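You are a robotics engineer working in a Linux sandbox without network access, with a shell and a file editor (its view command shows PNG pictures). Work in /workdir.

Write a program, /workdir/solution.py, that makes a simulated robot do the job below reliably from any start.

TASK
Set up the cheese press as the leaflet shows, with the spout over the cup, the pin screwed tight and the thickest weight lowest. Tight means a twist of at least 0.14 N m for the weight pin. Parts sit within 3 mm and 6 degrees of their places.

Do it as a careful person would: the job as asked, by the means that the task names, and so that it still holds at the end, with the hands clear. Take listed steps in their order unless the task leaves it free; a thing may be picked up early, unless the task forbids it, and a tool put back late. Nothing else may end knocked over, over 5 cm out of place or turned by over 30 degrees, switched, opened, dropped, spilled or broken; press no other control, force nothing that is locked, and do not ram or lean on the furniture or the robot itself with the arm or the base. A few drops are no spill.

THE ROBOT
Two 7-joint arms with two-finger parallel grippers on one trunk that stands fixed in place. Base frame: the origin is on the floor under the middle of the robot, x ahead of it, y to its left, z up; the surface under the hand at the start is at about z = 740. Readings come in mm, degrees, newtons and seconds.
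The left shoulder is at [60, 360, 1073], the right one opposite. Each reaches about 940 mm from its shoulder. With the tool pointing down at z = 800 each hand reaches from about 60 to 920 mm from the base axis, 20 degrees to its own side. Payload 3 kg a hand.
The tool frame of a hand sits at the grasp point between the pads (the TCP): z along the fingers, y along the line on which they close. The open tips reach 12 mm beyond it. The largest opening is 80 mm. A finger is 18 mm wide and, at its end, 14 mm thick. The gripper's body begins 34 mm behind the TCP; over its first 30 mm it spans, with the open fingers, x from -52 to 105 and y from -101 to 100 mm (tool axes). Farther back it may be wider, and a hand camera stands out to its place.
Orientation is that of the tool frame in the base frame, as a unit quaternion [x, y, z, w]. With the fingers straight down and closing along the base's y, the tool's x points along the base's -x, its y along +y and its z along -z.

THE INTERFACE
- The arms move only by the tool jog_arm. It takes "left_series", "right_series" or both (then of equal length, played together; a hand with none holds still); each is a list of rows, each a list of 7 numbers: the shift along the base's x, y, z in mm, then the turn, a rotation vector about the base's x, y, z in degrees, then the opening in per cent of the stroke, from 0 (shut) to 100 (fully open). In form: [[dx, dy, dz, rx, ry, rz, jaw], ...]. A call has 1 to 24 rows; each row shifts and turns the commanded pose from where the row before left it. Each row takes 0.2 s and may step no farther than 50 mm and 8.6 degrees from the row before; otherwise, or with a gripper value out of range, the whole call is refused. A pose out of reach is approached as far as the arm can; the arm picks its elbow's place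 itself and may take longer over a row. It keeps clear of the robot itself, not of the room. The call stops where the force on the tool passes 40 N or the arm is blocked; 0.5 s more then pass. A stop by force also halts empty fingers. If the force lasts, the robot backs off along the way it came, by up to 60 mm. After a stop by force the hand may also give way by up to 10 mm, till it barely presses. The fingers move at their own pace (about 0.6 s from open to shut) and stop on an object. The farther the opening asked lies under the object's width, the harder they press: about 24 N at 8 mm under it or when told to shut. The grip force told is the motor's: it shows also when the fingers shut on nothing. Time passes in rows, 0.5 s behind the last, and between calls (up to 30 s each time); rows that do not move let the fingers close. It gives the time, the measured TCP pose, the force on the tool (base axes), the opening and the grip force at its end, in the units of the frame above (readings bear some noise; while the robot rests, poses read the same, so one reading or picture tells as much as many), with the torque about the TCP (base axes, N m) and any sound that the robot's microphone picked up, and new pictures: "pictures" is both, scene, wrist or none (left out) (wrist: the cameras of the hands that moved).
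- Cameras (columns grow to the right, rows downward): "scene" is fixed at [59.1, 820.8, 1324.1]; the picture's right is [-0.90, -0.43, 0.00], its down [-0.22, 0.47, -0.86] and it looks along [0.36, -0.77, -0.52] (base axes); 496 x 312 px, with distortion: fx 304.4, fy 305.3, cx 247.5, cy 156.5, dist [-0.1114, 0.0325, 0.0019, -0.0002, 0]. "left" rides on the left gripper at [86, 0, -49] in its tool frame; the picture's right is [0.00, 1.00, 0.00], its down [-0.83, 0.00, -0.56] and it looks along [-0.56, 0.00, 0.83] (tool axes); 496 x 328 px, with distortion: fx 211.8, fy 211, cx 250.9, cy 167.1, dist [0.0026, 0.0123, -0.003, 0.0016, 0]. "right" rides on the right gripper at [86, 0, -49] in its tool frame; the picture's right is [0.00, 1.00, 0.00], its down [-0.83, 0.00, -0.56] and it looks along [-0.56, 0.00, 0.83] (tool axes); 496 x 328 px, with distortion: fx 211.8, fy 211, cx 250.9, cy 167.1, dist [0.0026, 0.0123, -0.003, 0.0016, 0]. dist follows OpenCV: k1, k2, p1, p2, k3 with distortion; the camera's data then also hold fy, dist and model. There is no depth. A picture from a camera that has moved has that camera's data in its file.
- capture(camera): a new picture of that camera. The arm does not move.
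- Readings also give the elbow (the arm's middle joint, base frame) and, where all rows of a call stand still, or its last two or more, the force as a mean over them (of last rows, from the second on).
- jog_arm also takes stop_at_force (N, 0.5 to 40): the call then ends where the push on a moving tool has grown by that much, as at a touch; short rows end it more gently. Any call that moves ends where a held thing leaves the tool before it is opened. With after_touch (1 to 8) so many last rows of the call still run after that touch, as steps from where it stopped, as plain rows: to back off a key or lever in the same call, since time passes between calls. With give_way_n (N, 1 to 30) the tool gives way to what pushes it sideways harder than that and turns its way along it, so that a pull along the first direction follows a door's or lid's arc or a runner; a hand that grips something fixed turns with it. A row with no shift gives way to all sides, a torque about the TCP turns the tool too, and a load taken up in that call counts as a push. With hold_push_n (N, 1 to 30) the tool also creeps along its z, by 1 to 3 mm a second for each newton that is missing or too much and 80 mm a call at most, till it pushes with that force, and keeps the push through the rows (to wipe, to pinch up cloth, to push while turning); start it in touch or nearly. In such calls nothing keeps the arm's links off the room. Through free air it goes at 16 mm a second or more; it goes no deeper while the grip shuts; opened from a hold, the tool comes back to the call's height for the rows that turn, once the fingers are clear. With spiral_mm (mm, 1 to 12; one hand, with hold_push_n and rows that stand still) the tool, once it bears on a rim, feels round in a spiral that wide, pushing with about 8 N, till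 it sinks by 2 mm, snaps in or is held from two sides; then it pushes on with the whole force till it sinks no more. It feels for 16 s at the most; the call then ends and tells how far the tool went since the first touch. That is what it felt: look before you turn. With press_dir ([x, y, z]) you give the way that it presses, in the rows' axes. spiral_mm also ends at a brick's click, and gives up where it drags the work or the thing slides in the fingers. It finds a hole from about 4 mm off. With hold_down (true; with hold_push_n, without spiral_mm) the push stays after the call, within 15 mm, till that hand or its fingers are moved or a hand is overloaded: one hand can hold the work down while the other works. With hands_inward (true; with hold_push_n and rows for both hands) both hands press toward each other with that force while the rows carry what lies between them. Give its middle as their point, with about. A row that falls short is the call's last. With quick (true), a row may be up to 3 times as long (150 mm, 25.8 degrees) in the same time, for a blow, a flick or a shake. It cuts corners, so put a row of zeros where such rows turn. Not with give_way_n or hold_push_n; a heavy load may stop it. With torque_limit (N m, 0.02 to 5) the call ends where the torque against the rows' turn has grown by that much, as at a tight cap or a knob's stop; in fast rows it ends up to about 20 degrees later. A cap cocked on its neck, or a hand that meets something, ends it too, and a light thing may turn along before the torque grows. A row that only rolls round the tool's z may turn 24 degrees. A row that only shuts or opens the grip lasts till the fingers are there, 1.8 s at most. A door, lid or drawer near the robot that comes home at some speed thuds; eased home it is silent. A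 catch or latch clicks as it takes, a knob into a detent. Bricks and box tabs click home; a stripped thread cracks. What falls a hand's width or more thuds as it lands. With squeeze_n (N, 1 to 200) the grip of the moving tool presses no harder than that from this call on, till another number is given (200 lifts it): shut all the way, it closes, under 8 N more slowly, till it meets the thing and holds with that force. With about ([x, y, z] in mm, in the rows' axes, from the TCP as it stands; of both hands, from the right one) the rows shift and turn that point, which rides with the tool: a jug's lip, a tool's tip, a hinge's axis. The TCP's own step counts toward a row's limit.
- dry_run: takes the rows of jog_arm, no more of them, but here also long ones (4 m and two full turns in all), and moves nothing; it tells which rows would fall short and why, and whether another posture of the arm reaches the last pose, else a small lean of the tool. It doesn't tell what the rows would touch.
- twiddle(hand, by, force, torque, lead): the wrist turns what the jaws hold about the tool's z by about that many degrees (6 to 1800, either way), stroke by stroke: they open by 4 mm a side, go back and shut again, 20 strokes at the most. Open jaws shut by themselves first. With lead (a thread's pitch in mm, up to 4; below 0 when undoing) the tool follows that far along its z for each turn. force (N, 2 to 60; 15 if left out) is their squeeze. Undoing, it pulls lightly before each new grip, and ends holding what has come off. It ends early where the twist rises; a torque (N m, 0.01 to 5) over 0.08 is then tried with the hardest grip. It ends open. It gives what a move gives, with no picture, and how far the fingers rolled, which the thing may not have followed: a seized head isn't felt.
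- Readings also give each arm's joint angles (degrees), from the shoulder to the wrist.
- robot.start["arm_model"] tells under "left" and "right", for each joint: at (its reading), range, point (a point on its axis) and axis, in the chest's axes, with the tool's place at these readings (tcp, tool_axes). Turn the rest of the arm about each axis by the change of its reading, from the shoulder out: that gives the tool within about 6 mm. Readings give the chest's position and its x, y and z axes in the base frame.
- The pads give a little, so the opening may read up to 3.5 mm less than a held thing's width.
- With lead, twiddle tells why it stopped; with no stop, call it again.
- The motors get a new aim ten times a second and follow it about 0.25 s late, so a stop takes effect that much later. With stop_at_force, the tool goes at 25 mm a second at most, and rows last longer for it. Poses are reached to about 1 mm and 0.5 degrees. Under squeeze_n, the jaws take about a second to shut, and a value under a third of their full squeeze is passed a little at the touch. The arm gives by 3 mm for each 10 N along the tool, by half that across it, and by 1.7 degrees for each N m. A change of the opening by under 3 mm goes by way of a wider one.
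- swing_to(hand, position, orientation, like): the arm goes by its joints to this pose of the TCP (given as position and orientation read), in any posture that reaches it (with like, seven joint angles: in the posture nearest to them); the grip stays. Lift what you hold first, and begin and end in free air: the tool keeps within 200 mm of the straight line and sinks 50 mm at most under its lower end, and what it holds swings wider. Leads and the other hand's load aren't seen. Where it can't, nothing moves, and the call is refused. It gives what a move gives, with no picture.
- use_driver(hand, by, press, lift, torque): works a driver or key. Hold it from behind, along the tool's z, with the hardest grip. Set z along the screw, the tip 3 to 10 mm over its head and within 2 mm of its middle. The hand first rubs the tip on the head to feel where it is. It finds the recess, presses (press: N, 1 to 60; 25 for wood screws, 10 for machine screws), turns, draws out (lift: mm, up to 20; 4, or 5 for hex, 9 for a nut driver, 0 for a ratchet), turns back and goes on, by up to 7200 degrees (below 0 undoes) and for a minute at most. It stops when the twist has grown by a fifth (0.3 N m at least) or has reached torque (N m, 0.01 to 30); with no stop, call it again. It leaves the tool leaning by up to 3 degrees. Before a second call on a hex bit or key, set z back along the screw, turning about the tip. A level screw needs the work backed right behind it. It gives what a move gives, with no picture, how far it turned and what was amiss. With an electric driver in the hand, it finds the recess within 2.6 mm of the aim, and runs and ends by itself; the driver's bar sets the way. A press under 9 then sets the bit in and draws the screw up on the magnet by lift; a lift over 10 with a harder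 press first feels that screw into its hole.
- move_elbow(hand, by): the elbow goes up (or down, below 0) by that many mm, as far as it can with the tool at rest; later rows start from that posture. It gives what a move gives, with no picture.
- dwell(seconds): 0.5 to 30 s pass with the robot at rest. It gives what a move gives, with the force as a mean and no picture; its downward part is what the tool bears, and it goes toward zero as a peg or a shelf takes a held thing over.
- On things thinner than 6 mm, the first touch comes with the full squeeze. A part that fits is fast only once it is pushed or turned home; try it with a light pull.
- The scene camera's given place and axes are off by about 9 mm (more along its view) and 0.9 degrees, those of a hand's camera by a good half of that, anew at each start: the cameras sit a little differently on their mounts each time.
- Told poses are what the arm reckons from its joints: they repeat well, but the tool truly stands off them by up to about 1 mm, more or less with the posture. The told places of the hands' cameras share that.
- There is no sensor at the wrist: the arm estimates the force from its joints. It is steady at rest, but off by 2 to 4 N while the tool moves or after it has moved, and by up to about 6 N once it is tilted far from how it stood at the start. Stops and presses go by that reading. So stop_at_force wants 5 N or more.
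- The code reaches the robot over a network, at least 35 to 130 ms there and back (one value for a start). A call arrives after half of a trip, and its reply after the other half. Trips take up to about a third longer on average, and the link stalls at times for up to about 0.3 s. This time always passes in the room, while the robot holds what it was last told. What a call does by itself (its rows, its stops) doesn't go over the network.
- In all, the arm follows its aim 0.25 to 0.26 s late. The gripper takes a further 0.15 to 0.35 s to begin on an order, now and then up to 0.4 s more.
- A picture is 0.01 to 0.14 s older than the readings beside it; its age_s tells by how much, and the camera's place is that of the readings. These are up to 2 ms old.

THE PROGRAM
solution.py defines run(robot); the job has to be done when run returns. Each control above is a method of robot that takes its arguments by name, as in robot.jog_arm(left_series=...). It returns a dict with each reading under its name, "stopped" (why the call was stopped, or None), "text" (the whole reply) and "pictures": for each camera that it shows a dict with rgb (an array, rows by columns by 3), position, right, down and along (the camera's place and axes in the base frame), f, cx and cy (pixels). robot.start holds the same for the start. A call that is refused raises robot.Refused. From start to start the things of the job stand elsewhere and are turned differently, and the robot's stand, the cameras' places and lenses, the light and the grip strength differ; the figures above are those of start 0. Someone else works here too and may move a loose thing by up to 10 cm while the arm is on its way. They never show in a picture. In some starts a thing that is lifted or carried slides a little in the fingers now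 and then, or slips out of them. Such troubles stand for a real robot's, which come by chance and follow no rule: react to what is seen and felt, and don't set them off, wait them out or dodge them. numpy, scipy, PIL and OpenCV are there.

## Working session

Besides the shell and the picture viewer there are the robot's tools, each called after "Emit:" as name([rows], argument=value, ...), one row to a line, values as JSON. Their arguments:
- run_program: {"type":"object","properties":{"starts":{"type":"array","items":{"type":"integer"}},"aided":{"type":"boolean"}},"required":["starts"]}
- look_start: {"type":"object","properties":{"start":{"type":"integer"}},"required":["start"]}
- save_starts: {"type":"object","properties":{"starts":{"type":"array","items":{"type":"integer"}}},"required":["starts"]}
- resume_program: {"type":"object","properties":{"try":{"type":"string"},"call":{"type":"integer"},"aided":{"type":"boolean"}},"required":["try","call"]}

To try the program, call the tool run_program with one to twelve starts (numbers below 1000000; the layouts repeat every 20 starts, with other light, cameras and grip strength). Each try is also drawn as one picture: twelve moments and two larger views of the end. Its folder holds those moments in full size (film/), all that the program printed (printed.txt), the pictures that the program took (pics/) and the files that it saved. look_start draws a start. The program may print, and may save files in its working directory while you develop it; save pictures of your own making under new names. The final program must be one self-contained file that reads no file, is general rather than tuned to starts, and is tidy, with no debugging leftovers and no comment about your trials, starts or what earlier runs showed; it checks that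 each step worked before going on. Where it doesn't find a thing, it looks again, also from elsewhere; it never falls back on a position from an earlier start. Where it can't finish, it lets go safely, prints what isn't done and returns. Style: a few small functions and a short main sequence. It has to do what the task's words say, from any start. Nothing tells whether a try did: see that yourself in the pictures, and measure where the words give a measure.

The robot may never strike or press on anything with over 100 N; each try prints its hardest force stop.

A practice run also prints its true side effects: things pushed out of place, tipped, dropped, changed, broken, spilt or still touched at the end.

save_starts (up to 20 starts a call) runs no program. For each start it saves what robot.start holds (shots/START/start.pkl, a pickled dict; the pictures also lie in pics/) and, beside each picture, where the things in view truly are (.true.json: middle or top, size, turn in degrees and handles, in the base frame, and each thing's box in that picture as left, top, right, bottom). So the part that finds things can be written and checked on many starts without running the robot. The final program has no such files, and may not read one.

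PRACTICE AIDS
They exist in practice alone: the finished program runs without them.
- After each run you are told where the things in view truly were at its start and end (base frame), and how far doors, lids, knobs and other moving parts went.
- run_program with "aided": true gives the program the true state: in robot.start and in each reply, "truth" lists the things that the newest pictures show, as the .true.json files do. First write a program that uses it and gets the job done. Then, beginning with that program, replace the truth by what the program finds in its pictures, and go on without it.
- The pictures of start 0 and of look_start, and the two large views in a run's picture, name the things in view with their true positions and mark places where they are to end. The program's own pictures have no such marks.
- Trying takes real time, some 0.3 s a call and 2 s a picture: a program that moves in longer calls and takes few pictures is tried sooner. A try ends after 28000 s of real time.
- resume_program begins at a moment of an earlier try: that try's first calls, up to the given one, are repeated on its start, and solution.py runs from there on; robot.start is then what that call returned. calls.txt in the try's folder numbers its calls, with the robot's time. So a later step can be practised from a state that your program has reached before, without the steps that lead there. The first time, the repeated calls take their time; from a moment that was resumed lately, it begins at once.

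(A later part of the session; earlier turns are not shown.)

```bash
cd /workdir && cat src/c_vision.py
```

```text
# ---------------------------------------------------------------- seeing

FOUND = .45             # the share of an outline that has to lie on edges
HUES = {'red': (-18, 12), 'wood': (17, 41), 'yellow': (41, 64), 'green': (95, 170), 'blue': (200, 240)}


class View:
    """A picture of a wrist camera, straightened, with its gradients and colours."""

    def __init__(self, arm, picture):
        self.arm, self.tool, self.gap = arm, arm.pose, arm.gap
        self.told = shift(*picture['position'])
        self.told[:3, :3] = np.transpose([picture['right'], picture['down'], picture['along']])
        self.lens = np.array([[picture['f'], 0, picture['cx']], [0, picture['fy'], picture['cy']], [0, 0, 1]])
        self.size = picture['rgb'].shape[1::-1]
        maps = cv2.initUndistortRectifyMap(self.lens, np.array(picture['dist']), None, self.lens, self.size, cv2.CV_32FC1)
        self.image = cv2.remap(picture['rgb'].astype('f4'), *maps, cv2.INTER_CUBIC, borderMode=cv2.BORDER_REPLICATE)
        smooth = cv2.GaussianBlur(self.image, (0, 0), .6)
        self.du, self.dv = cv2.Scharr(smooth, -1, 1, 0, scale=1 / 32), cv2.Scharr(smooth, -1, 0, 1, scale=1 / 32)
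        self.grain = np.percentile(np.sqrt((self.du ** 2 + self.dv ** 2).sum(2)), 35) + .2
        self.mask_fingers()

    def mask_fingers(self):
        self.frame = np.pad(np.ones((self.size[1] - 8, self.size[0] - 8), 'u1'), 4)
        self.open = self.frame.copy()
        self.mask(fingers(self.gap), self.tool)

    def from_tool(self):
        """The same picture in the tool frame, where a load stands still from one picture to the next."""
        view = copy.copy(self)
        view.told, view.open = inverse(self.tool) @ self.told, self.frame
        return view

    def mask(self, faces, pose):
        """Takes what these faces cover out of the picture's open part."""
        free = np.ones_like(self.open)
        for face in self.project(faces, pose):
            cv2.fillConvexPoly(free, np.round(face).astype('i4'), 0)
        self.open &= cv2.erode(free, np.ones((7, 7)))

    @property
    def pose(self):
        return self.told @ self.arm.mount

    def project(self, points, pose=np.eye(4)):
        """The pixels of points that are given in the frame of that pose."""
        local = moved(inverse(self.pose) @ pose, points) @ self.lens.T
        return local[..., :2] / np.maximum(local[..., 2:], 1)

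    def cells(self, pixels):
        """Row and column for each pixel; those outside the picture land on its border."""
        index = np.clip(pixels + .5, 0, np.array(self.size) - 1).astype('i4')
        return index[..., 1], index[..., 0]

    def coloured(self, colour):
        """Where the picture has this colour."""
        grey = np.median(self.image / (self.image.mean(2, keepdims=True) + 1), (0, 1))
        hue, saturation, _ = cv2.split(cv2.cvtColor(cv2.blur(self.image, (3, 3)) / grey.astype('f4'), cv2.COLOR_RGB2HSV))
        if colour == 'plain':
            return saturation < .3
        low, high = HUES[colour]
        return (saturation > .22) & ((hue - low) % 360 < high - low)

    def edge_field(self, blur):
        """The way that edges run near each pixel, as a complex number of twice their angle."""
        squares = ((self.dv - 1j * self.du) ** 2).sum(2)
        squares /= np.abs(squares) + (3 * self.grain) ** 2
        real, imaginary, weight = (cv2.GaussianBlur(part, (0, 0), blur) for part in (squares.real, squares.imag, np.abs(squares)))
        return (real + 1j * imaginary) / (weight + .3 / blur)

    def outline(self, thing, pose, others=()):
        """The edge pieces of a thing that this picture should show."""
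        eye = self.pose[None, :3, 3]
        middles, spans = thing.shape.outline(moved(inverse(pose), eye)[0])
        shown = self.open[self.cells(self.project(middles, pose))] > 0
        for other in others:
            back = inverse(other.pose)
            shown[shown] = ~other.shape.hides(moved(back, eye)[0], moved(back @ pose, middles[shown]))
        return middles[shown], spans[shown]

    def edges_near(self, middles, spans, pose, reach):
        """For edge pieces: the nearest edges in the picture, their normals, their length, and whether there are any."""
        pixels = self.project(middles, pose)
        along = self.project(middles + spans, pose) - pixels
        normal = unit(along)[:, ::-1] * [1, -1]
        offsets = np.arange(-reach - .5, reach + .51, .5)
        spots = pixels[:, None] + offsets[:, None] * normal[:, None]
        du, dv = (sum(cv2.remap(part, (spots + side * unit(along)[:, None]).astype('f4'), None, cv2.INTER_CUBIC)
                      for side in (-1.2, 0, 1.2)) / 3 for part in (self.du, self.dv))
        u, v = normal.T[:, :, None, None]
        across, lengthwise = length(u * du + v * dv), length(v * du - u * dv)
        before, here, after = across[:, :-2], across[:, 1:-1], across[:, 2:]
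        peaks = (here >= before) & (here > after) & (here > 1.8 * self.grain) & (here > 1.7 * lengthwise[:, 1:-1])
        worth = peaks * np.sqrt(here) * np.exp(-(offsets[1:-1] / reach) ** 2)
        exact = offsets[1:-1] + .25 * np.clip((after - before) / (2 * here - before - after + 1e-6), -1, 1)
        offset = (worth * exact).sum(1) / (worth.sum(1) + 1e-9)
        return pixels + offset[:, None] * normal, normal, length(along), peaks.any(1)


def pull(thing, pose, views, slack, others, pivot, reaches, calibrate=False):
    """Moves the pose (and, to calibrate, the camera on its mount) till the outline lies on the pictures' edges.

    slack says how far the pose may be off, along and about the pivot's axes; reaches, how many pixels
    away edges are sought in each round.
    """
    arm, mount = views[0].arm, views[0].arm.mount
    stiffness = 1 / np.array([*slack, 5, 5, 8, .5, .5, .5][:12 if calibrate else 6]) ** 2
    state = np.zeros(len(stiffness))
    limits = [max(2, round(.35 * thing.shape.width * view.lens[0, 0] / length(view.pose[:3, 3] - middle(thing, pose))))
              for view in views]        # a search as wide as the thing would end on its highlights

    def posed(state):
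        if calibrate:
            arm.mount = mount @ nudge(state[6:])
        return pivot @ nudge(state[:6]) @ inverse(pivot) @ pose

    def misses(state):
        trial = posed(state)
        return np.concatenate([((view.project(middles, trial) - pixels) * normals).sum(1)
                               for view, middles, pixels, normals, *_ in found])

    for number, reach in enumerate(reaches):
        now = posed(state)
        if number % 3 == 0:
            outlines = [(view, *view.outline(thing, now, others)) for view in views]
        found = [(view, middles, *view.edges_near(middles, spans, now, min(reach, limit)))
                 for (view, middles, spans), limit in zip(outlines, limits) if len(middles)]
        if not found:
            break
        weights = np.concatenate([sizes * there / np.sqrt(sizes.sum()) for *_, sizes, there in found]) * (10 if calibrate else 3)
        miss = misses(state)
        slopes = np.stack([misses(state + .01 * step) - miss for step in np.eye(len(state))], 1) / .01
        change = np.zeros(len(state))
        for scale in reach / np.array([.7, 1, 1.5, 2]):
            weighed = slopes.T * weights / (1 + ((miss + slopes @ change) / scale) ** 2) ** 2
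            change = -np.linalg.solve(weighed @ slopes + np.diag(stiffness), weighed @ miss + stiffness * state)
        state += change
    return posed(state)


def agreement(thing, pose, views, others=()):
    """The share of the outline that lies on edges in the pictures, and the outline's length in pixels."""
    matched, total = 0., 0.
    for view in views:
        middles, spans = view.outline(thing, pose, others)
        if len(middles):
            *_, sizes, there = view.edges_near(middles, spans, pose, 1)
            matched, total = matched + sizes @ there, total + sizes.sum()
    return matched / (total + 20), total


def fit(thing, pose, views, slack, others=(), pivot=None):
    """The pose that suits the pictures: one close by, unless one farther off is clearly better."""
    if pivot is None:
        pivot = pose @ shift(*thing.shape.middle)
    close, far = (pull(thing, pose, views, slack, others, pivot, reaches)
                  for reaches in ((2.5, 2, 1.5, 1.5), (8, 6, 4, 3, 2, 1.5, 1.5, 1.5)))
    return far if agreement(thing, far, views, others)[0] > agreement(thing, close, views, others)[0] + .02 else close


def middle(thing, pose):
    return moved(pose, thing.shape.middle[None])[0]


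def end_for_end(thing, pose):
    return pose @ turn(y=180) @ shift(z=-2 * thing.shape.middle[2])


def settle(thing, pose, views, others, slack=6):
    """Fits a thing that rests on something. A lean of a few degrees is taken only on good evidence."""
    spin = 6 if thing.period else .01
    if not thing.pinch and thing.name != 'base':
        return fit(thing, pose, views, [slack, slack, .1, .01, .01, spin], others)
    if thing.topples and tilt(pose) > 45:
        both = [fit(thing, end, views, [slack, slack, .5, 1, 1, 10], others, pivot=shift(*middle(thing, end)))
                for end in (pose, end_for_end(thing, pose))]
        kept, turned = (agreement(thing, end, views, others)[0] for end in both)
        return both[int(turned > kept + .02)]
    if thing.name == 'post':
        return fit(thing, levelled(pose), views, [slack, slack, .1, .4, .4, spin], others, pivot=pose)
    pose = fit(thing, pose, views, [slack, slack, slack / 2, 6, 6, spin], others)
    if tilt(pose) < min(4, 170 / thing.shape.radius):
        pose = fit(thing, levelled(pose), views, [3, 3, 1.5, .2, .2, spin], others)
    return pose


def refit_grasp(part, grasp, views):
    """The pose in the tool frame of a part that may have slid or swung, and the pictures that still hold for it."""
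    hand = Thing('fingers', Shape(fingers(views[-1].gap - 1)))
    hand.pose = np.eye(4)
    slack = 3, 1.5, 4, 1.5, 6, 3 if part.period or part.pinch[0] else .01

    if len(views) > 1:          # a wider search would end on the rim of the seat behind the part
        found = pull(part, grasp, views, slack, [hand], hand.pose, (1, 1))
    else:
        found = fit(part, grasp, views, slack, [hand], hand.pose)
    best = agreement(part, found, views[-1:], [hand])[0]
    for slide, swing in (0, 0), (7, 0), (0, 10), (0, -10), (-7, 0), (14, 0), (7, 20), (7, -20):
        if best < (.62 if len(views) > 1 else .8):
            pose = fit(part, turn(y=swing) @ grasp @ shift(z=-slide), views[-1:], slack, [hand], hand.pose)
            share = agreement(part, pose, views[-1:], [hand])[0]
            if share > best + .08:
                best, found, views = share, pose, views[-1:]
    return (found, views) if best > FOUND else (grasp, [])


@functools.cache
def template(shape, direction):
    """A few edge pieces and face points of a shape as they show from afar in one direction."""
    toward = unit(np.array(direction))
    eye = shape.middle + 400 * toward
    middles, spans = shape.outline(eye)
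    reached = np.cumsum(length(np.cross(spans, toward)))
    chosen = np.searchsorted(reached, (np.arange(36) + .5) / 36 * reached[-1])
    points = np.random.default_rng(0).permutation(shape.sparse)[:150]
    return np.stack([middles[chosen], spans[chosen], np.resize(points[~shape.hides(eye, points)], (36, 3))])


def likeness(thing, attitude, places, view, field, colour):
    """For a thing in one attitude at many places: how much of it is in view, and how well edges and colour match."""
    camera = inverse(view.pose)
    towards = np.round(2.6 * unit((view.pose[:3, 3] - places) @ attitude[:3, :3]))
    _, first, which = np.unique(towards @ [64, 8, 1], return_index=True, return_inverse=True)
    patterns = np.array([template(thing.shape, tuple(towards[i])) for i in first])
    middles, spans, points = (patterns @ (view.lens @ (camera @ attitude)[:3, :3]).T).astype('f4').swapaxes(0, 1)
    origins = (moved(camera, places) @ view.lens.T).astype('f4')[:, None]
    middles, spans, points = middles[which] + origins, spans[which], points[which, :12] + origins
    pixels = middles[..., :2] / np.maximum(middles[..., 2:], 1)
    along = np.ascontiguousarray(spans[..., :2] - pixels * spans[..., 2:]).view('c8')[..., 0]
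    cells = view.cells(pixels)
    shown = view.open[cells]
    match = (field[cells] * along.conj() / (along + 1e-9)).real * shown
    cells = view.cells(points[..., :2] / np.maximum(points[..., 2:], 1))
    return shown.mean(1), match.mean(1), view.open[cells].mean(1), (colour[cells] * view.open[cells]).mean(1)


def on_its_side(thing):
    return shift(z=thing.shape.skin[:, 0].max()) @ turn(y=90) @ shift(*-thing.shape.middle)


def attitudes(thing, step, lying):
    """The ways in which a thing may rest on a flat surface."""
    spins = np.arange(0, 360, np.degrees(step / thing.shape.radius))
    if lying:
        return [turn(z=spin) @ on_its_side(thing) for spin in spins[spins < 180]]
    if not thing.pinch and thing.name != 'base':
        return [turn(z=spin) for spin in spins if abs(wrapped(spin)) < 25]
    return [turn(z=spin) for spin in spins if spin <= thing.period]


def guesses(thing, views, free_places, lying):
    """The likeliest poses of a thing, each with its score, from a grid over the free places."""
    step = np.clip(thing.shape.width / 8, 6, 20)
    places = free_places(step)
    choices = attitudes(thing, step, lying)
    sums = np.zeros((4, len(choices), len(places)), 'f4')
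    for view in views:
        field, colour = view.edge_field(step / 4), view.coloured(thing.colour)
        near = cv2.dilate(view.open * colour, np.ones((2 * int(step),) * 2))
        there = view.cells(view.project(places + [0, 0, thing.shape.middle[2]]))
        inside, hopeful = view.open[there] > 0, near[there] > 0
        if thing.shape.radius > 150:
            inside = hopeful = np.ones(len(places), bool)
        sums[::2, :, inside & ~hopeful] += 1
        for number, attitude in enumerate(choices):
            if hopeful.any():
                sums[:, number, hopeful] += likeness(thing, attitude, places[hopeful] + attitude[:3, 3], view, field, colour)
    scores = sums[1] / (sums[0] + .7) * sums[3] / (sums[2] + .1)
    found = []
    for _ in range(5 + 7 * (thing.name == 'board')):
        number, place = np.unravel_index(scores.argmax(), scores.shape)
        found.append((shift(*places[place]) @ choices[number], scores[number, place]))
        alike = np.array([length(rotvec(choice @ choices[number].T)) < 25 for choice in choices])
        scores[np.ix_(alike, length(places - places[place]) < 25)] = -1
    return found
```

```bash
cd /workdir && cat src/d_arm.py src/e_plan.py
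```

```text
# ---------------------------------------------------------------- the arms

HAND = hand_points()
WRIST = np.array([(x, y, -np.sqrt(52 ** 2 - x * x) if x < 15 else .35 * x - 55)
                  for x in range(-50, 200, 10) for y in range(-120, 121, 10)])


class Arm:
    """One arm: its readings, its reach, its moves and its camera."""

    def __init__(self, robot, side):
        self.robot, self.side = robot, side
        self.sign = 1 if side == 'left' else -1
        model = robot.start['arm_model'][side]
        chest = np.array(robot.start['chest position'])
        self.home, self.limits = np.array(model['at']), np.array(model['range'])
        self.pivots, self.axes = np.array(model['point']) + chest, unit(np.array(model['axis']))
        self.home_tool = shift(*(model['tcp'] + chest))
        self.home_tool[:3, :3] = Rotation.from_matrix(np.transpose(model['tool_axes'])).as_matrix()
        self.shoulder = self.pivots[0]
        self.mount = np.eye(4)          # the camera's true place on its mount
        self.opening = 80.
        self.load = None                # the thing held
        self.grasp = None               # its pose in the tool frame
        self.grasp_views = []           # the pictures that show this pose
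        self.read(robot.start)

    def read(self, reply):
        self.pose = shift(*reply[self.side + '_position'])
        self.pose[:3, :3] = Rotation.from_quat(reply[self.side + '_orientation']).as_matrix()
        self.gap = reply[self.side + '_finger_gap']
        if self.load:
            self.load.pose = self.pose @ self.grasp
        return reply

    def chain(self, joints):
        """The joints' places and axes and the tool's poses for rows of joint angles."""
        pose = np.tile(np.eye(4), (len(joints), 1, 1))
        pivots, axes = [], []
        for pivot, axis, angles in zip(self.pivots, self.axes, (joints - self.home).T):
            pivots.append(moved(pose, pivot[None])[:, 0])
            axes.append(pose[:, :3, :3] @ axis)
            step = np.tile(np.eye(4), (len(joints), 1, 1))
            step[:, :3, :3] = Rotation.from_rotvec(angles[:, None] * axis, degrees=True).as_matrix()
            step[:, :3, 3] = pivot - step[:, :3, :3] @ pivot
            pose = pose @ step
        return np.stack(pivots, 1), np.stack(axes, 1), pose @ self.home_tool

    def bearing(self, poses):
        """The direction and distance from the shoulder, and the tool's roll from that direction."""
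        offset = poses[..., :2, 3] - self.shoulder[:2]
        direction = np.degrees(np.arctan2(offset[..., 1], offset[..., 0]))
        return direction, length(offset), wrapped(heading(poses) - direction + 45 * self.sign) - 45 * self.sign

    def reach(self, poses):
        """For tool poses, with the elbow up: the joints' degrees to spare, below 0 if out of reach."""
        direction, _, roll = self.bearing(poses)
        joints = np.tile([0., 25, 0, 105, 0, 55, 0], (len(poses), 1))
        joints[:, 0], joints[:, 6] = -self.sign * direction, self.sign * roll
        free = [0, 1, 3, 4, 5, 6]
        for _ in range(25):
            pivots, axes, tool = self.chain(joints)
            miss = np.hstack([(poses - tool)[:, :3, 3] / 300, np.radians(rotvec(poses @ inverse(tool)))])
            levers = np.cross(axes, tool[:, None, :3, 3] - pivots) / 300
            slopes = np.concatenate([levers, axes], 2)[:, free]
            step = np.linalg.solve(slopes @ slopes.swapaxes(1, 2) + 1e-3 * np.eye(6), slopes @ miss[..., None])
            joints[:, free] += np.clip(np.degrees(step[..., 0]), -15, 15)
        low = np.maximum(self.limits[:, 0] + 8, [-180, -90, -180, 36, -100, -12, -360])
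        high = np.minimum(self.limits[:, 1] - [8, 8, 8, 2, 8, 8, 12], [180, 90, 180, 180, 100, 180, 360])
        return np.where(np.abs(miss).max(1) < .005, np.minimum(joints - low, high - joints).min(1), -1)

    def bulk(self, poses):
        """For tool poses: points on the hand behind the fingers, and under the wrist and the forearm."""
        inward = unit((self.shoulder - poses[:, :3, 3]) * [1, 1, 0])
        across = np.cross([0, 0, 1], inward)
        axis = poses[:, :3, 2]
        wrist = poses[:, :3, 3] - 207 * axis + 88 * unit(np.cross(axis, across))
        frames = np.stack([inward, across, np.cross(inward, across)], 1)
        return np.hstack([moved(poses, HAND), wrist[:, None] + WRIST @ frames])

    def jog(self, rows, **options):
        """Plays rows of shifts and turns; tells why they were stopped, if they were."""
        rows = [[*map(float, row), self.opening / .8] for row in rows]
        for first in range(0, len(rows), 24):
            reply = self.read(self.robot.jog_arm(**{self.side + '_series': rows[first:first + 24]}, **options))
            if reply['stopped']:
                return reply['stopped']
        return None

    def follow(self, *poses, pace=40., **options):
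        """Moves through poses at so many mm a row."""
        rows, last = [], self.pose
        for pose in poses:
            step = np.r_[(pose - last)[:3, 3], rotvec(pose @ inverse(last))]
            count = int(max(length(step[:3]) / pace, length(step[3:]) / 8)) + 1
            rows += [step / count] * count
            last = pose
        return self.jog(rows, **options)

    def set_opening(self, opening):
        self.opening = opening
        self.jog([np.zeros(6)])

    def expect_free(self, stopped):
        """Makes sure after a move that the load is still held and that nothing was in the way."""
        if self.load and self.gap < max(1.2, self.load.pinch[2] - 6):
            lost, self.load = self.load, None
            lost.sure = False
            raise Trouble('it slipped out of the fingers')
        if stopped:
            raise Trouble('the arm was stopped: ' + stopped)

    def creep(self, goal):
        """Lines up with the goal and goes straight up or down to it, feeling for anything in the way."""
        height = (self.pose - goal)[2, 3]
        for left in np.linspace(height, 0, int(abs(height) / 60) + 2)[int(height < 0):]:
            if self.follow(raised(goal, left), pace=5, stop_at_force=7):
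                self.expect_free(None)
                self.expect_free(self.follow(raised(goal, left), pace=5, stop_at_force=7))
        self.expect_free(None)

    def take(self, part):
        """Shuts the fingers on a part and lifts it a little."""
        self.set_opening(0)
        if not max(1.2, part.pinch[2] - 6) < self.gap < part.pinch[2] + 4:
            self.set_opening(part.pinch[3])
            part.sure = False
            raise Trouble('the fingers missed it')
        self.load, self.grasp, self.grasp_views = part, inverse(self.pose) @ part.pose, []
        self.expect_free(self.follow(raised(self.pose, 30), pace=6))

    def insert(self, goal, entry):
        """Lowers the load gently; tells whether the tool got to the goal, and else draws it out again."""
        self.creep(raised(goal, entry + 4))
        stops, self.grasp_views = 0, []
        for height, pace in (max(entry - 5, -1.5), 1.3), (-1.5, 3), (-1.5, 1.3), (-1.5, 1.3):
            if stops < 2 and (self.pose - goal)[2, 3] > max(height, 2.5):
                stops += bool(self.follow(raised(goal, height), pace=pace, stop_at_force=6))
                self.expect_free(None)
        if (self.pose - goal)[2, 3] > 2.5:
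            self.creep(raised(goal, entry + 10))
            return False
        return True

    def let_go(self, slide):
        part, self.load = self.load, None
        part.pose = raised(part.pose, -slide)
        self.set_opening(part.pinch[3])
        self.creep(raised(self.pose, 70))

    def held_points(self):
        """Points on the fingers and the load, in the tool frame."""
        if not self.load:
            return finger_points(round(max(self.opening, self.gap)))
        return np.vstack([finger_points(round(self.gap)), moved(self.grasp, self.load.shape.sparse)])

    def back_off(self, heights):
        """Goes straight up till the hand is over the things round it."""
        rise = heights.headroom(self, self.pose[None], self.held_points())[0]
        if rise > 0:
            self.follow(raised(self.pose, rise), pace=8)

    def look(self):
        """Takes a picture, and measures in it how the load sits in the fingers."""
        view = View(self, self.robot.capture(camera=self.side)['pictures'][self.side])
        if self.load:
            self.grasp, self.grasp_views = refit_grasp(self.load, self.grasp, self.grasp_views[-2:] + [view.from_tool()])
            self.load.pose = self.pose @ self.grasp
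            view.mask(self.load.shape.faces, self.load.pose)
        return view

    def route(self, goal, bend=0.):
        """Poses from here to the goal round the shoulder, drawn in toward it by bend on the way."""
        ends = np.array([self.pose, goal])
        direction, distance, roll = self.bearing(ends)
        lean = [turn(z=-heading(end)) @ shift(*-end[:3, 3]) @ end for end in ends]
        change = rotvec(lean[1] @ inverse(lean[0]))
        count = int(max((apart(*ends) + 2 * abs(bend)) / 25, np.ptp(direction + roll) / 6, length(change) / 5)) + 2
        parts = np.linspace(0, 1, count)
        table = np.linspace(*np.transpose([direction, distance, roll, ends[:, 2, 3]]), count)
        return np.array([shift(*self.shoulder[:2], z) @ turn(z=angle) @ shift(radius - bend * np.sin(np.pi * part))
                         @ turn(z=spin) @ turn(*part * change) @ lean[0]
                         for part, (angle, radius, spin, z) in zip(parts, table)])

    def vantage(self, point, roll, z, aside):
        """A tool pose at that height from which the camera sees the point, so far aside of its axis, or None."""
        direction = self.bearing(shift(*point))[0]
        tools = np.array([turn(z=direction - self.sign * roll) @ turn(y=lean) @ DOWN for lean in (15, 30, 0, 45, -15)])
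        eyes, sights = tools[:, :3, :3] @ [86, 0, -49], tools[:, :3, :3] @ [-.53, aside, .85]
        tools[:, :3, 3] = point - eyes + sights * (z + eyes[:, 2:] - point[2]) / sights[:, 2:]
        return next(iter(tools[self.reach(tools) > 8]), None)


# ---------------------------------------------------------------- choosing grips and ways

MARGINS = (2, 4, 6, 9, 13, 20)
CRAMP = np.array([np.inf, 12, 5, 2.5, 1, .4, 0])        # the cost of keeping only so many of the margins
SPINS = np.arange(0, 360, 5)
TURNS = np.array([turn(z=spin) for spin in SPINS])
PITCHES = (0, 10, -10, 20, -20, 30, -30, 42, -42, 65, -65, 90, -90)
LOOK = 85.                                              # how far over its goal the hand takes its first look


class Heights:
    """The height of some things over each square mm of the table, widened by each of the margins."""

    def __init__(self, things):
        top = np.full((1400, 1900), TABLE, 'f4')
        for thing in things:
            points = moved(thing.pose, thing.shape.skin)
            np.maximum.at(top.ravel(), self.cells(points), points[:, 2].astype('f4'))
        self.layers = []
        for width in range(1, MARGINS[-1] + 1):
            top = cv2.dilate(top, cv2.getStructuringElement(cv2.MORPH_CROSS if width % 3 != 2 else cv2.MORPH_RECT, (3, 3)))
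            if width in MARGINS:
                self.layers.append(top.ravel())

    @staticmethod
    def cells(points):
        return np.clip(points[..., :2] + [150.5, 950.5], 0, [1399, 1899]).astype(int) @ [1900, 1]

    def at(self, points, layer=0):
        return self.layers[layer][self.cells(points)]

    def rise(self, points, layers=slice(None)):
        """How far each set of points has to rise to be clear, for each margin."""
        cells = self.cells(points)
        return np.array([(layer[cells] - points[..., 2]).max(-1) for layer in self.layers[layers]])

    def headroom(self, arm, tools, held):
        """How far tool poses have to rise for travel, with the points that are held in the tool frame."""
        points = np.hstack([arm.bulk(tools), moved(tools, held)])
        return np.maximum(self.rise(points, slice(-1, None))[0] + 16, TABLE + 95 - points[..., 2].min(1))


def grips(part, pitches=PITCHES):
    """Tool poses in a part's frame, in families that differ by a turn about its axis, the straightest first."""
    radius, height, width, _ = part.pinch
    for pitch in pitches:
        steep = abs(pitch) > 40
        back = -np.sign(pitch) * max(0, 16.5 - width / 2) if steep and not radius else 0
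        tips = 12 * np.cos(np.radians(pitch)) + 9 * np.sin(np.radians(abs(pitch)))
        heights = np.arange(height, 20, -60) if abs(pitch) == 90 else [height + tips - 12]
        for z in heights if part.topples or not steep else ():
            for flip in (0, 180)[:1 + bool(radius)]:
                yield pitch, TURNS @ shift(0, radius, z) @ turn(z=flip) @ shift(back) @ turn(y=-pitch) @ DOWN


def strain(arm, part, pose, tools, heights):
    """How awkward it is to hold a part at a pose with each tool pose: inf if out of reach or blocked."""
    roll, across = arm.bearing(tools)[2], -arm.sign * tools[:, 1, 3]
    cost = (tilt(tools @ DOWN) / 16) ** 2 + (roll / 110) ** 2 + (6 * tools[:, 2, 1]) ** 2 + 20 * (across > 260)
    cost[(across > 400) | (tools[:, 2, 2] > -.3)] = np.inf
    spare = arm.reach(tools)
    cost[spare < 0] = np.inf
    live = np.isfinite(cost)
    if live.any():
        tools, tips = tools[live], finger_points(part.pinch[3])
        body = (heights.rise(arm.bulk(tools)) < -2).sum(0)
        jaws = (heights.rise(moved(tools, tips)) < 1).sum(0)
        held = moved(inverse(tools) @ pose, part.shape.sparse[::3])
        held = np.hstack([held, np.broadcast_to(tips[::5], (len(tools), *tips[::5].shape))])
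        spare = np.minimum(spare[live], arm.reach(raised(tools, np.maximum(heights.headroom(arm, tools, held), LOOK))))
        cost[live] += CRAMP[body] + CRAMP[jaws] / 2 + np.where(spare < 0, np.inf, 4 * np.exp(-spare / 8))
    return cost


def clear_of(part, family):
    """Which grips of a family keep the hand off the part itself."""
    rest = Thing(part.name, part.shape)
    rest.pose = shift(500, 0, TABLE + 200)
    tools = rest.pose @ family
    points = moved(tools, np.vstack([HAND, finger_points(part.pinch[3])]))
    by_spout = (part.name == 'tray') & (family[:, 0, 3] < -45)
    return (Heights([rest]).rise(points, slice(1))[0] < 1) & ~by_spout


def best_grip(arms, part, start, goal, heights, pitches=PITCHES):
    """The cost, the arm and the grip that take a part best from one pose to another."""
    paired = (SPINS[:, None] - SPINS) % (part.period or 5) == 0
    best = np.inf, None, None
    for pitch, family in grips(part, pitches):
        if tilt(start) < 45 and (pitch / 16) ** 2 > best[0]:
            break
        for arm in arms:
            taking = strain(arm, part, start, start @ family, heights) + (arm.sign * start[1, 3] < 0)
            if np.isfinite(taking).any():
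                giving = strain(arm, part, goal, goal @ family, heights)
                costs = taking + np.where(paired, giving, np.inf).min(1)
                if costs.min() < best[0]:
                    costs[~clear_of(part, family)] = np.inf
                if costs.min() < best[0]:
                    best = costs.min(), arm, family[costs.argmin()]
    return best


def best_way(arm, goal, heights):
    """Poses that take the hand and its load over the things to the goal."""
    best, way, held = np.inf, None, arm.held_points()
    for bend in (0, 60, -60, 130, 220):
        poses = arm.route(goal, bend)
        least = poses[:, 2, 3] + np.maximum(heights.headroom(arm, poses, held), 0)
        steps = np.abs(np.subtract.outer(*[np.arange(len(poses))] * 2))
        poses[:, 2, 3] = (least - 15 * np.maximum(steps - 2, 0)).max(1)
        cost = poses[:, 2, 3].max() + abs(bend) / 2 + 1000 * (arm.reach(poses) < 0).sum()
        if cost < best:
            best, way = cost, poses
        if best < max(arm.pose[2, 3], goal[2, 3], way[0, 2, 3], way[-1, 2, 3]) + 30:
            break
    return way
```

```bash
cd /workdir && cat src/f_bench.py
```

```text
# ---------------------------------------------------------------- moving and looking at the table

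SURVEY = [(330, 470, 0), (340, 170, 25), (720, 170, 0), (760, 480, -30)]       # x, y to the arm's side, roll
HIGH = 1070.            # the hand passes over everything here


class Bench:
    """The robot with what it knows of the table."""

    def __init__(self, robot):
        self.robot, self.kit = robot, Kit()
        self.arms = [Arm(robot, 'right'), Arm(robot, 'left')]
        self.press = [self.kit.base]        # the parts that are in place

    def heights(self, *but):
        return Heights(self.kit.known(*but))

    def holder(self):
        """The arm that holds something, if one does."""
        return next((arm for arm in self.arms if arm.load), None)

    def others(self, thing):
        """The things on the table that may hide this one."""
        return self.kit.known(thing, *[arm.load for arm in self.arms])

    # -- moving

    def travel(self, arm, goal):
        """Takes the hand to the goal, or as near over it as is roomy; the other hand makes way first."""
        for other in self.arms:
            if other is not arm and other.sign * other.pose[1, 3] < 480:
                self.park(other)
        self.go(arm, goal)

    def park(self, arm):
        self.go(arm, shift(400, 540 * arm.sign, 1130) @ DOWN)

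    def go(self, arm, goal):
        way = best_way(arm, goal, self.heights(arm.load))
        if apart(arm.pose, way[0]) > 3:
            arm.expect_free(arm.follow(way[0], pace=20))
        arm.expect_free(arm.follow(*way[1:]))
        if apart(arm.pose, way[-1]) > 8 or angle_between(arm.pose, way[-1]) > 4:
            raise Trouble('the arm fell short of its goal')

    def approach(self, arm, thing, aim, hover):
        """Comes down to so far over aim(), refitting the thing on the way; tells whether the aim has held."""
        planned, views = aim(), []
        self.travel(arm, raised(planned, hover + 45))
        while True:
            views = views[-1:] + [arm.look()]
            if not self.confirm(thing, views):
                self.find_again(thing)
                return False
            if len(views) == 1 and not self.undisturbed(views, thing):
                return False
            if apart(aim(), planned) > 8 or angle_between(aim(), planned) > 6:
                return False
            above = (arm.pose - aim())[2, 3] - hover
            if above < 10:
                return True
            arm.creep(raised(aim(), hover if above < 80 else hover + 45))

    def view_from(self, arm, point, roll, z=HIGH, aside=0):
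        """A picture of the point in a list, which is empty if the hand can't get there."""
        tool = arm.vantage(np.array(point, float), roll, z, aside)
        if tool is None:
            return []
        self.travel(arm, tool)
        return [arm.look()]

    def views_of(self, pose, rolls=(-40, 30, 100), z=HIGH):
        """Pictures of a place from several sides, by the nearest free hand."""
        arm = max((arm for arm in self.arms if not arm.load), key=lambda arm: arm.sign * pose[1, 3])
        arm.opening = 80.
        return [view for roll in rolls for view in self.view_from(arm, (*pose[:2, 3], TABLE + 30), roll, z)]

    def overview(self, twist=0):
        return [view for arm in self.arms[::-1] if not arm.load for x, y, roll in SURVEY
                for view in self.view_from(arm, (x, arm.sign * y, TABLE), roll + twist)]

    # -- finding

    def put(self, thing, pose):
        """Notes where a thing is; the base takes along what is built on it."""
        if thing is self.kit.base:
            for part in self.press[1:]:
                part.pose = pose @ inverse(thing.pose) @ part.pose
        thing.pose, thing.sure = pose, True

    def confirm(self, thing, views):
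        """Refits a thing; tells whether the newest picture allows for it being about where it was."""
        if thing in self.kit.boards:
            return True
        others = self.others(thing)
        if thing in self.press:
            pose = fit(thing, thing.pose, views, [4, 4, 1.5, .2, .2, 2 if thing.period else .01], others)
        else:
            pose = settle(thing, thing.pose, views, others)
        share, size = agreement(thing, pose, views[-1:], others)
        if size > 120 and share < FOUND:
            return False
        if agreement(thing, pose, views, others)[1] > 120:
            self.put(thing, pose)
        return True

    def missing(self, thing, views):
        """Tells whether the pictures should show the thing at its pose, but don't."""
        share, size = agreement(thing, thing.pose, views, self.others(thing))
        return size > 150 and share < .3

    def undisturbed(self, views, but):
        """Tells whether the loose things in view have stayed; notes the new places of those that haven't."""
        stayed = True
        for thing in self.others(but):
            if thing.pinch and thing not in self.press + self.kit.posts and self.missing(thing, views):
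                before = thing.pose
                self.search(thing, views, near=True)
                stayed &= apart(before, thing.pose) < 10
        return stayed

    def free_places(self, thing, near, step):
        """Points where a thing may rest: anywhere near its last place, or else on the open table and the boards."""
        places = np.stack(np.meshgrid(np.arange(*AREA[:2], step), np.arange(*AREA[2:], step), TABLE), -1).reshape(-1, 3)
        boards = [board for board in self.kit.boards if board.pose is not None]
        if near:
            places = places[length((places - thing.pose[:3, 3])[:, :2]) < 240]
            under = boards if thing is self.kit.base else self.others(thing)
        elif thing.name == 'board':
            room = np.minimum(places[:, :2] - AREA[::2], AREA[1::2] - places[:, :2]).min(1)
            return places[np.all([room > 150] + [length(places - board.pose[:3, 3]) > 280 for board in boards], 0)]
        else:
            places, under = places[self.heights(thing, *boards).at(places, 3) <= TABLE], boards
        places[:, 2] = Heights(under).at(places)
        return places

    def search(self, thing, views, near=False, likely=()):
        """Looks for a thing in pictures, at the likely poses too; tells whether it was found."""
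        others = [other for other in self.others(thing) if thing is not self.kit.base or other not in self.press]
        places = functools.partial(self.free_places, thing, near)
        scored = [guess for lying in (False, True)[:1 + thing.topples] for guess in guesses(thing, views, places, lying)]
        poses = [pose for pose, score in scored if score >= .6 * max(score for _, score in scored)]
        twins = [middle(other, other.pose) for other in others if other.name == thing.name]
        best, found = FOUND + .15 * (len(views) < 2), None
        for pose in [*likely, *poses]:
            pose = settle(thing, pose, views, others, 12)
            share = agreement(thing, pose, views, others)[0]
            if share > best and all(length((middle(thing, pose) - twin)[:2]) > 25 for twin in twins):
                best, found = share, pose
        thing.sure = found is not None
        if thing.sure:
            self.put(thing, found)
        return thing.sure

    def find_again(self, thing, likely=()):
        """Looks for a thing round its last place, then all over the table."""
        if thing.pose is not None and self.search(thing, self.views_of(thing.pose), True, [thing.pose, *likely]):
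            return
        if not self.search(thing, self.overview(twist=45)):
            raise Trouble(f'the {thing.name} was not found')

    def calibrate(self, arm):
        """Learns the camera's place on the hand from pictures of the base, taken from all round."""
        base = self.kit.base
        for _ in range(3):
            centre = base.pose[:3, 3] + [0, 0, 50]
            views = [view for roll, aside in ((-75, .5), (-10, -.5), (50, .5), (110, 0), (165, -.5))
                     for view in self.view_from(arm, centre, roll, 1020, aside)]
            start = shift(*base.pose[:2, 3], TABLE) @ turn(z=heading(base.pose))
            pose = pull(base, start, views, [10, 10, 1, .05, .05, 5], (), start, (12, 12, 8, 6, 4, 3, 2, 1.5, 1.5), True)
            if len(views) > 2 and min(agreement(base, pose, [view])[0] for view in views) > .55:
                self.put(base, pose)
                return views
            arm.mount = np.eye(4)
            self.find_again(base)
        raise Trouble('the cameras could not be calibrated')

    def survey(self):
        """Calibrates the cameras and finds the things; what is missed is looked for again in its turn."""
        kit = self.kit
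        for arm in self.arms:
            arm.follow(raised(arm.pose, max(0, HIGH - arm.pose[2, 3])))
        views = self.overview()
        if not self.search(kit.base, views):
            self.find_again(kit.base)
        views += [view for arm in self.arms for view in self.calibrate(arm)][::2]
        for view in views:
            view.mask_fingers()
        self.search_rest(views)
        if not all(thing.sure for thing in kit.things if thing not in kit.holders):
            self.search_rest(views + self.overview(twist=45))

    def search_rest(self, views):
        kit = self.kit
        for thing in kit.things:
            if not thing.sure and thing not in kit.holders and self.search(thing, views):
                if thing in kit.posts and tilt(thing.pose) < 10:
                    foot = shift(*middle(thing, thing.pose)[:2], TABLE + BOARD)
                    thing.pose = kit.holders[kit.posts.index(thing)].pose = foot
```

```bash
cd /workdir && cat src/g_job.py
```

```text
# ---------------------------------------------------------------- the job

TWIST = .3              # N m to which the pin is screwed
ASIDE = [(0, 0)] * 3 + [(1.2, 0), (-1.2, 0), (0, 1.2), (0, -1.2)]       # where a seat is tried
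AWKWARD = 14            # a grip that costs more is worth changing on the way


class Step(typing.NamedTuple):
    """A part, the thing that it is set by, and its seat there."""
    part: Thing
    support: Thing
    seat: np.ndarray
    entry: float = 0        # how far over its seat it begins to enter
    slide: float = 0        # how far over its seat the hand has to let it go
    play: float = 6         # how far aside it may seem to be; most seats leave no play at all

    def goal(self):
        return self.support.pose @ self.seat @ shift(z=self.slide)

    def met(self):
        off = inverse(self.support.pose @ self.seat) @ self.part.pose
        spin = wrapped(heading(off), self.part.period or 1)
        return length(off[:2, 3]) < self.play and -10 < off[2, 3] < 4 and tilt(off) < 4.5 and abs(spin) < 4.5


def leaflet_steps(kit):
    thick, medium, thin = kit.weights
    return [Step(kit.cup, kit.base, shift(CUP_RING, 0, 3.5), 4, play=2.4),
            *[Step(post, kit.base, shift(x, y, 28), 22) for post, (x, y) in zip(kit.posts, SOCKETS)],
            Step(kit.tray, kit.base, shift(z=50), 4, play=2),
            Step(kit.mould, kit.base, shift(z=53.5), 10, play=1.8),
            Step(kit.follower, kit.mould, shift(z=55), 25),
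            Step(kit.pusher, kit.follower, shift(z=10), 24),
            Step(kit.plate, kit.base, shift(z=159), 41),
            Step(kit.pin, kit.plate, shift(z=40), 6),
            Step(thick, kit.plate, shift(z=14), 77, slide=16),
            Step(medium, kit.plate, shift(z=44), 47),
            Step(thin, kit.plate, shift(z=62), 29)]


def spare_steps(bench, part):
    """Steps that set a part down where there is room for it, those at a handy distance from the press first."""
    kit, heights = bench.kit, bench.heights(part)
    seats = [] if part in kit.posts else [turn(z=spin) for spin in range(0, part.period or 1, 90)]
    if tilt(part.pose) > 45:
        seats += [turn(z=spin) @ on_its_side(part) for spin in range(0, 360, 90)]
    steps = [Step(part, board, shift(x, y, BOARD) @ seat) for board in kit.boards if board.sure
             for x in (-90, 0, 90) for y in (-90, 0, 90) for seat in seats]
    steps = [step for step in steps if heights.rise(moved(step.goal(), part.shape.sparse))[-2] < 1]
    if part in kit.posts:
        steps += [Step(part, holder, shift(), 20) for holder in kit.holders if holder.pose is not None
                  and heights.at(holder.pose[:3, 3]) < holder.pose[2, 3] + 30]
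    return sorted(steps, key=lambda step: abs(apart(step.goal(), kit.base.pose) - 280))


def plan(bench, step):
    """The step to take now, with its arm and grip: the step itself, or a stop on the way to change the grip."""
    now, part, heights = step, step.part, bench.heights(step.part)
    cost, arm, grip = best_grip(bench.arms, part, part.pose, step.goal(), heights)
    for stop in spare_steps(bench, part):
        if cost > AWKWARD and (second := best_grip(bench.arms, part, stop.goal(), step.goal(), heights)[0]) + 4 < cost:
            first, *hold = best_grip(bench.arms, part, part.pose, stop.goal(), heights)
            if first + 4 < cost:
                cost, now, (arm, grip) = max(first, second) + 4, stop, hold
    if arm is None:
        raise Trouble(f'the {part.name} is out of reach')
    return now, arm, grip


def pick(bench, step):
    """Takes up a step's part; gives the step for which it is held."""
    part = step.part
    if tilt(part.pose) > 45:        # only close pictures tell its ends apart
        bench.confirm(part, bench.views_of(part.pose, (-70, -10, 50, 110, 160), TABLE + 130))
    for _ in range(4):
        now, arm, grip = plan(bench, step)
        if part is bench.kit.plate and now is step:       # in the hand it will hide the press
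            bench.confirm(step.support, bench.view_from(arm, step.goal()[:3, 3] - [0, 0, 100], 30))
        arm.opening = part.pinch[3]
        if bench.approach(arm, part, lambda: part.pose @ grip, 35):
            arm.creep(part.pose @ grip)
            arm.take(part)
            return now
    raise Trouble(f'the {part.name} does not stay where it is seen')


def best_spin(bench, arm, step):
    """The turn about its own axis in which the held part is set down best, or None."""
    part = step.part
    spins = TURNS[SPINS % (part.period or 5) == 0]
    costs = strain(arm, part, step.goal(), step.goal() @ spins @ inverse(arm.grasp), bench.heights(part))
    return spins[costs.argmin()] if np.isfinite(costs).any() else None


def place(bench, arm, step):
    """Sets the held part into its seat, lets go and measures where it stands."""
    def aim():
        return shift(*aside) @ step.goal() @ spin @ inverse(arm.grasp)

    entry = step.entry - step.slide
    for aside in ASIDE:
        spin = best_spin(bench, arm, step)
        if spin is None:
            raise Trouble(f'the {step.part.name} cannot be set down from this grip')
        if bench.approach(arm, step.support, aim, entry + 8) and arm.insert(aim(), entry):
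            arm.let_go(step.slide)
            views = [arm.look()]
            step.part.sure = bench.confirm(step.part, views)
            bench.confirm(bench.kit.base, views)
            return
    raise Trouble('it does not go in')


def grip_pin(bench):
    """Puts the open fingers round the pin on the plate, straight from above."""
    pin, plate = bench.kit.pin, bench.kit.plate
    seat = shift(z=(inverse(plate.pose) @ pin.pose)[2, 3])
    _, arm, grip = best_grip(bench.arms, pin, plate.pose @ seat, plate.pose @ seat, bench.heights(pin), pitches=[0])
    if arm is None:
        raise Trouble('the pin is out of reach')
    arm.opening = pin.pinch[3]
    if not bench.approach(arm, plate, lambda: plate.pose @ seat @ grip, 35):
        raise Trouble('the plate has moved')
    arm.creep(plate.pose @ seat @ grip)
    return arm


def let_go_of_pin(bench, arm):
    """Opens the fingers and rises; measures how the plate stands over the base, and that the pin is down."""
    kit = bench.kit
    arm.set_opening(kit.pin.pinch[3])
    arm.creep(raised(arm.pose, 45))
    views = [arm.look()]
    seen = bench.confirm(kit.base, views) and bench.confirm(kit.plate, views)
    kit.pin.pose = home = kit.plate.pose @ shift(z=33)
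    if not (seen and bench.confirm(kit.pin, views)) or apart(kit.pin.pose, home) > 3.5:
        raise Trouble('the pin is not seen screwed home')
    kit.pin.pose = home


def tighten(bench):
    """Screws the pin home. That takes the plate along as far as the posts allow, so it is brought back."""
    base, plate = bench.kit.base, bench.kit.plate
    arm = grip_pin(bench)
    for _ in range(4):
        reply = arm.read(bench.robot.twiddle(hand=arm.side, by=1800, force=20, torque=TWIST, lead=1.25))
        if 'torque asked' in reply['text']:
            break
    else:
        raise Trouble('the pin does not get tight')
    let_go_of_pin(bench, arm)
    for _ in range(3):
        back, twist = (base.pose - plate.pose)[:2, 3], wrapped(heading(base.pose) - heading(plate.pose), 180)
        if length(back) > 1.2 or abs(twist) > .8:
            hold = shift(*(plate.pose - arm.pose)[:2, 3], -45) @ arm.pose
            arm.creep(hold)
            arm.set_opening(0)
            arm.follow(shift(*back) @ hold @ turn(z=-twist), pace=1, stop_at_force=6)
            plate.pose = shift(*back) @ plate.pose @ turn(z=twist)
            let_go_of_pin(bench, arm)


def carry_out(bench, step):
    """Brings a part to its seat from wherever it is."""
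    part = step.part
    if not part.sure:
        bench.find_again(part, likely=[step.support.pose @ step.seat])
    while bench.holder() or not step.met():
        now = step if bench.holder() else pick(bench, step)
        place(bench, bench.holder(), now)
        if not part.sure or now is step and not step.met():
            raise Trouble(f'the {part.name} does not sit in its place')
    if part is bench.kit.pin and step.support is bench.kit.plate:
        tighten(bench)


def set_aside(bench):
    """Puts down whatever a hand still holds."""
    arm = bench.holder()
    if arm:
        step = next((step for step in spare_steps(bench, arm.load) if best_spin(bench, arm, step) is not None), None)
        if step is None:
            raise Trouble(f'there is no room for the {arm.load.name}')
        place(bench, arm, step)


def persist(bench, step):
    """Tries a step a few times, backing off after each trouble."""
    for tried in range(6):
        try:
            if tried == 3:
                set_aside(bench)
            return carry_out(bench, step._replace(play=step.play + .25 * tried))
        except (Trouble, bench.robot.Refused) as trouble:
            print(f'{step.part.name}: {trouble}')
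            for arm in bench.arms:
                arm.back_off(bench.heights(arm.load))
    raise Trouble(f'the {step.part.name} could not be put in place')


def make_room(bench, step, part):
    """Moves a part that is needed later, if it would be hard to reach once the step is done."""
    def cost(start, goal, heights):
        return best_grip(bench.arms, part, start, goal, heights)[0]

    built = copy.copy(step.part)
    built.pose = step.goal()
    if part.sure and length((part.pose - built.pose)[:2, 3]) < 240:
        now, then = bench.heights(part), Heights(bench.kit.known(part, step.part) + [built])
        if cost(part.pose, part.pose, then) > max(AWKWARD, cost(part.pose, part.pose, now) + 8):
            for stop in spare_steps(bench, part):
                if cost(stop.goal(), stop.goal(), then) < AWKWARD - 4 and np.isfinite(cost(part.pose, stop.goal(), now)):
                    return persist(bench, stop)


def inspect(bench):
    """Looks at the finished press from several sides."""
    views = bench.views_of(bench.kit.base.pose)
    bench.confirm(bench.kit.base, views)
    amiss = [part.name for part in bench.press if bench.missing(part, views)]
    print('Not seen in place: ' + ', '.join(amiss) if amiss else 'The press is set up.')


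def run(robot):
    bench = Bench(robot)
    steps = leaflet_steps(bench.kit)
    try:
        bench.survey()
        for number, step in enumerate(steps, 1):
            for later in steps[number:]:
                make_room(bench, step, later.part)
            persist(bench, step)
            bench.press.append(step.part)
        inspect(bench)
    except (Trouble, robot.Refused) as trouble:
        print(f'Stopped: {trouble}. Not done:', ', '.join(step.part.name for step in steps if step.part not in bench.press))
    try:
        set_aside(bench)
        for arm in bench.arms:
            bench.park(arm)
    except (Trouble, robot.Refused) as trouble:
        print('The hands could not be cleared:', trouble)
```

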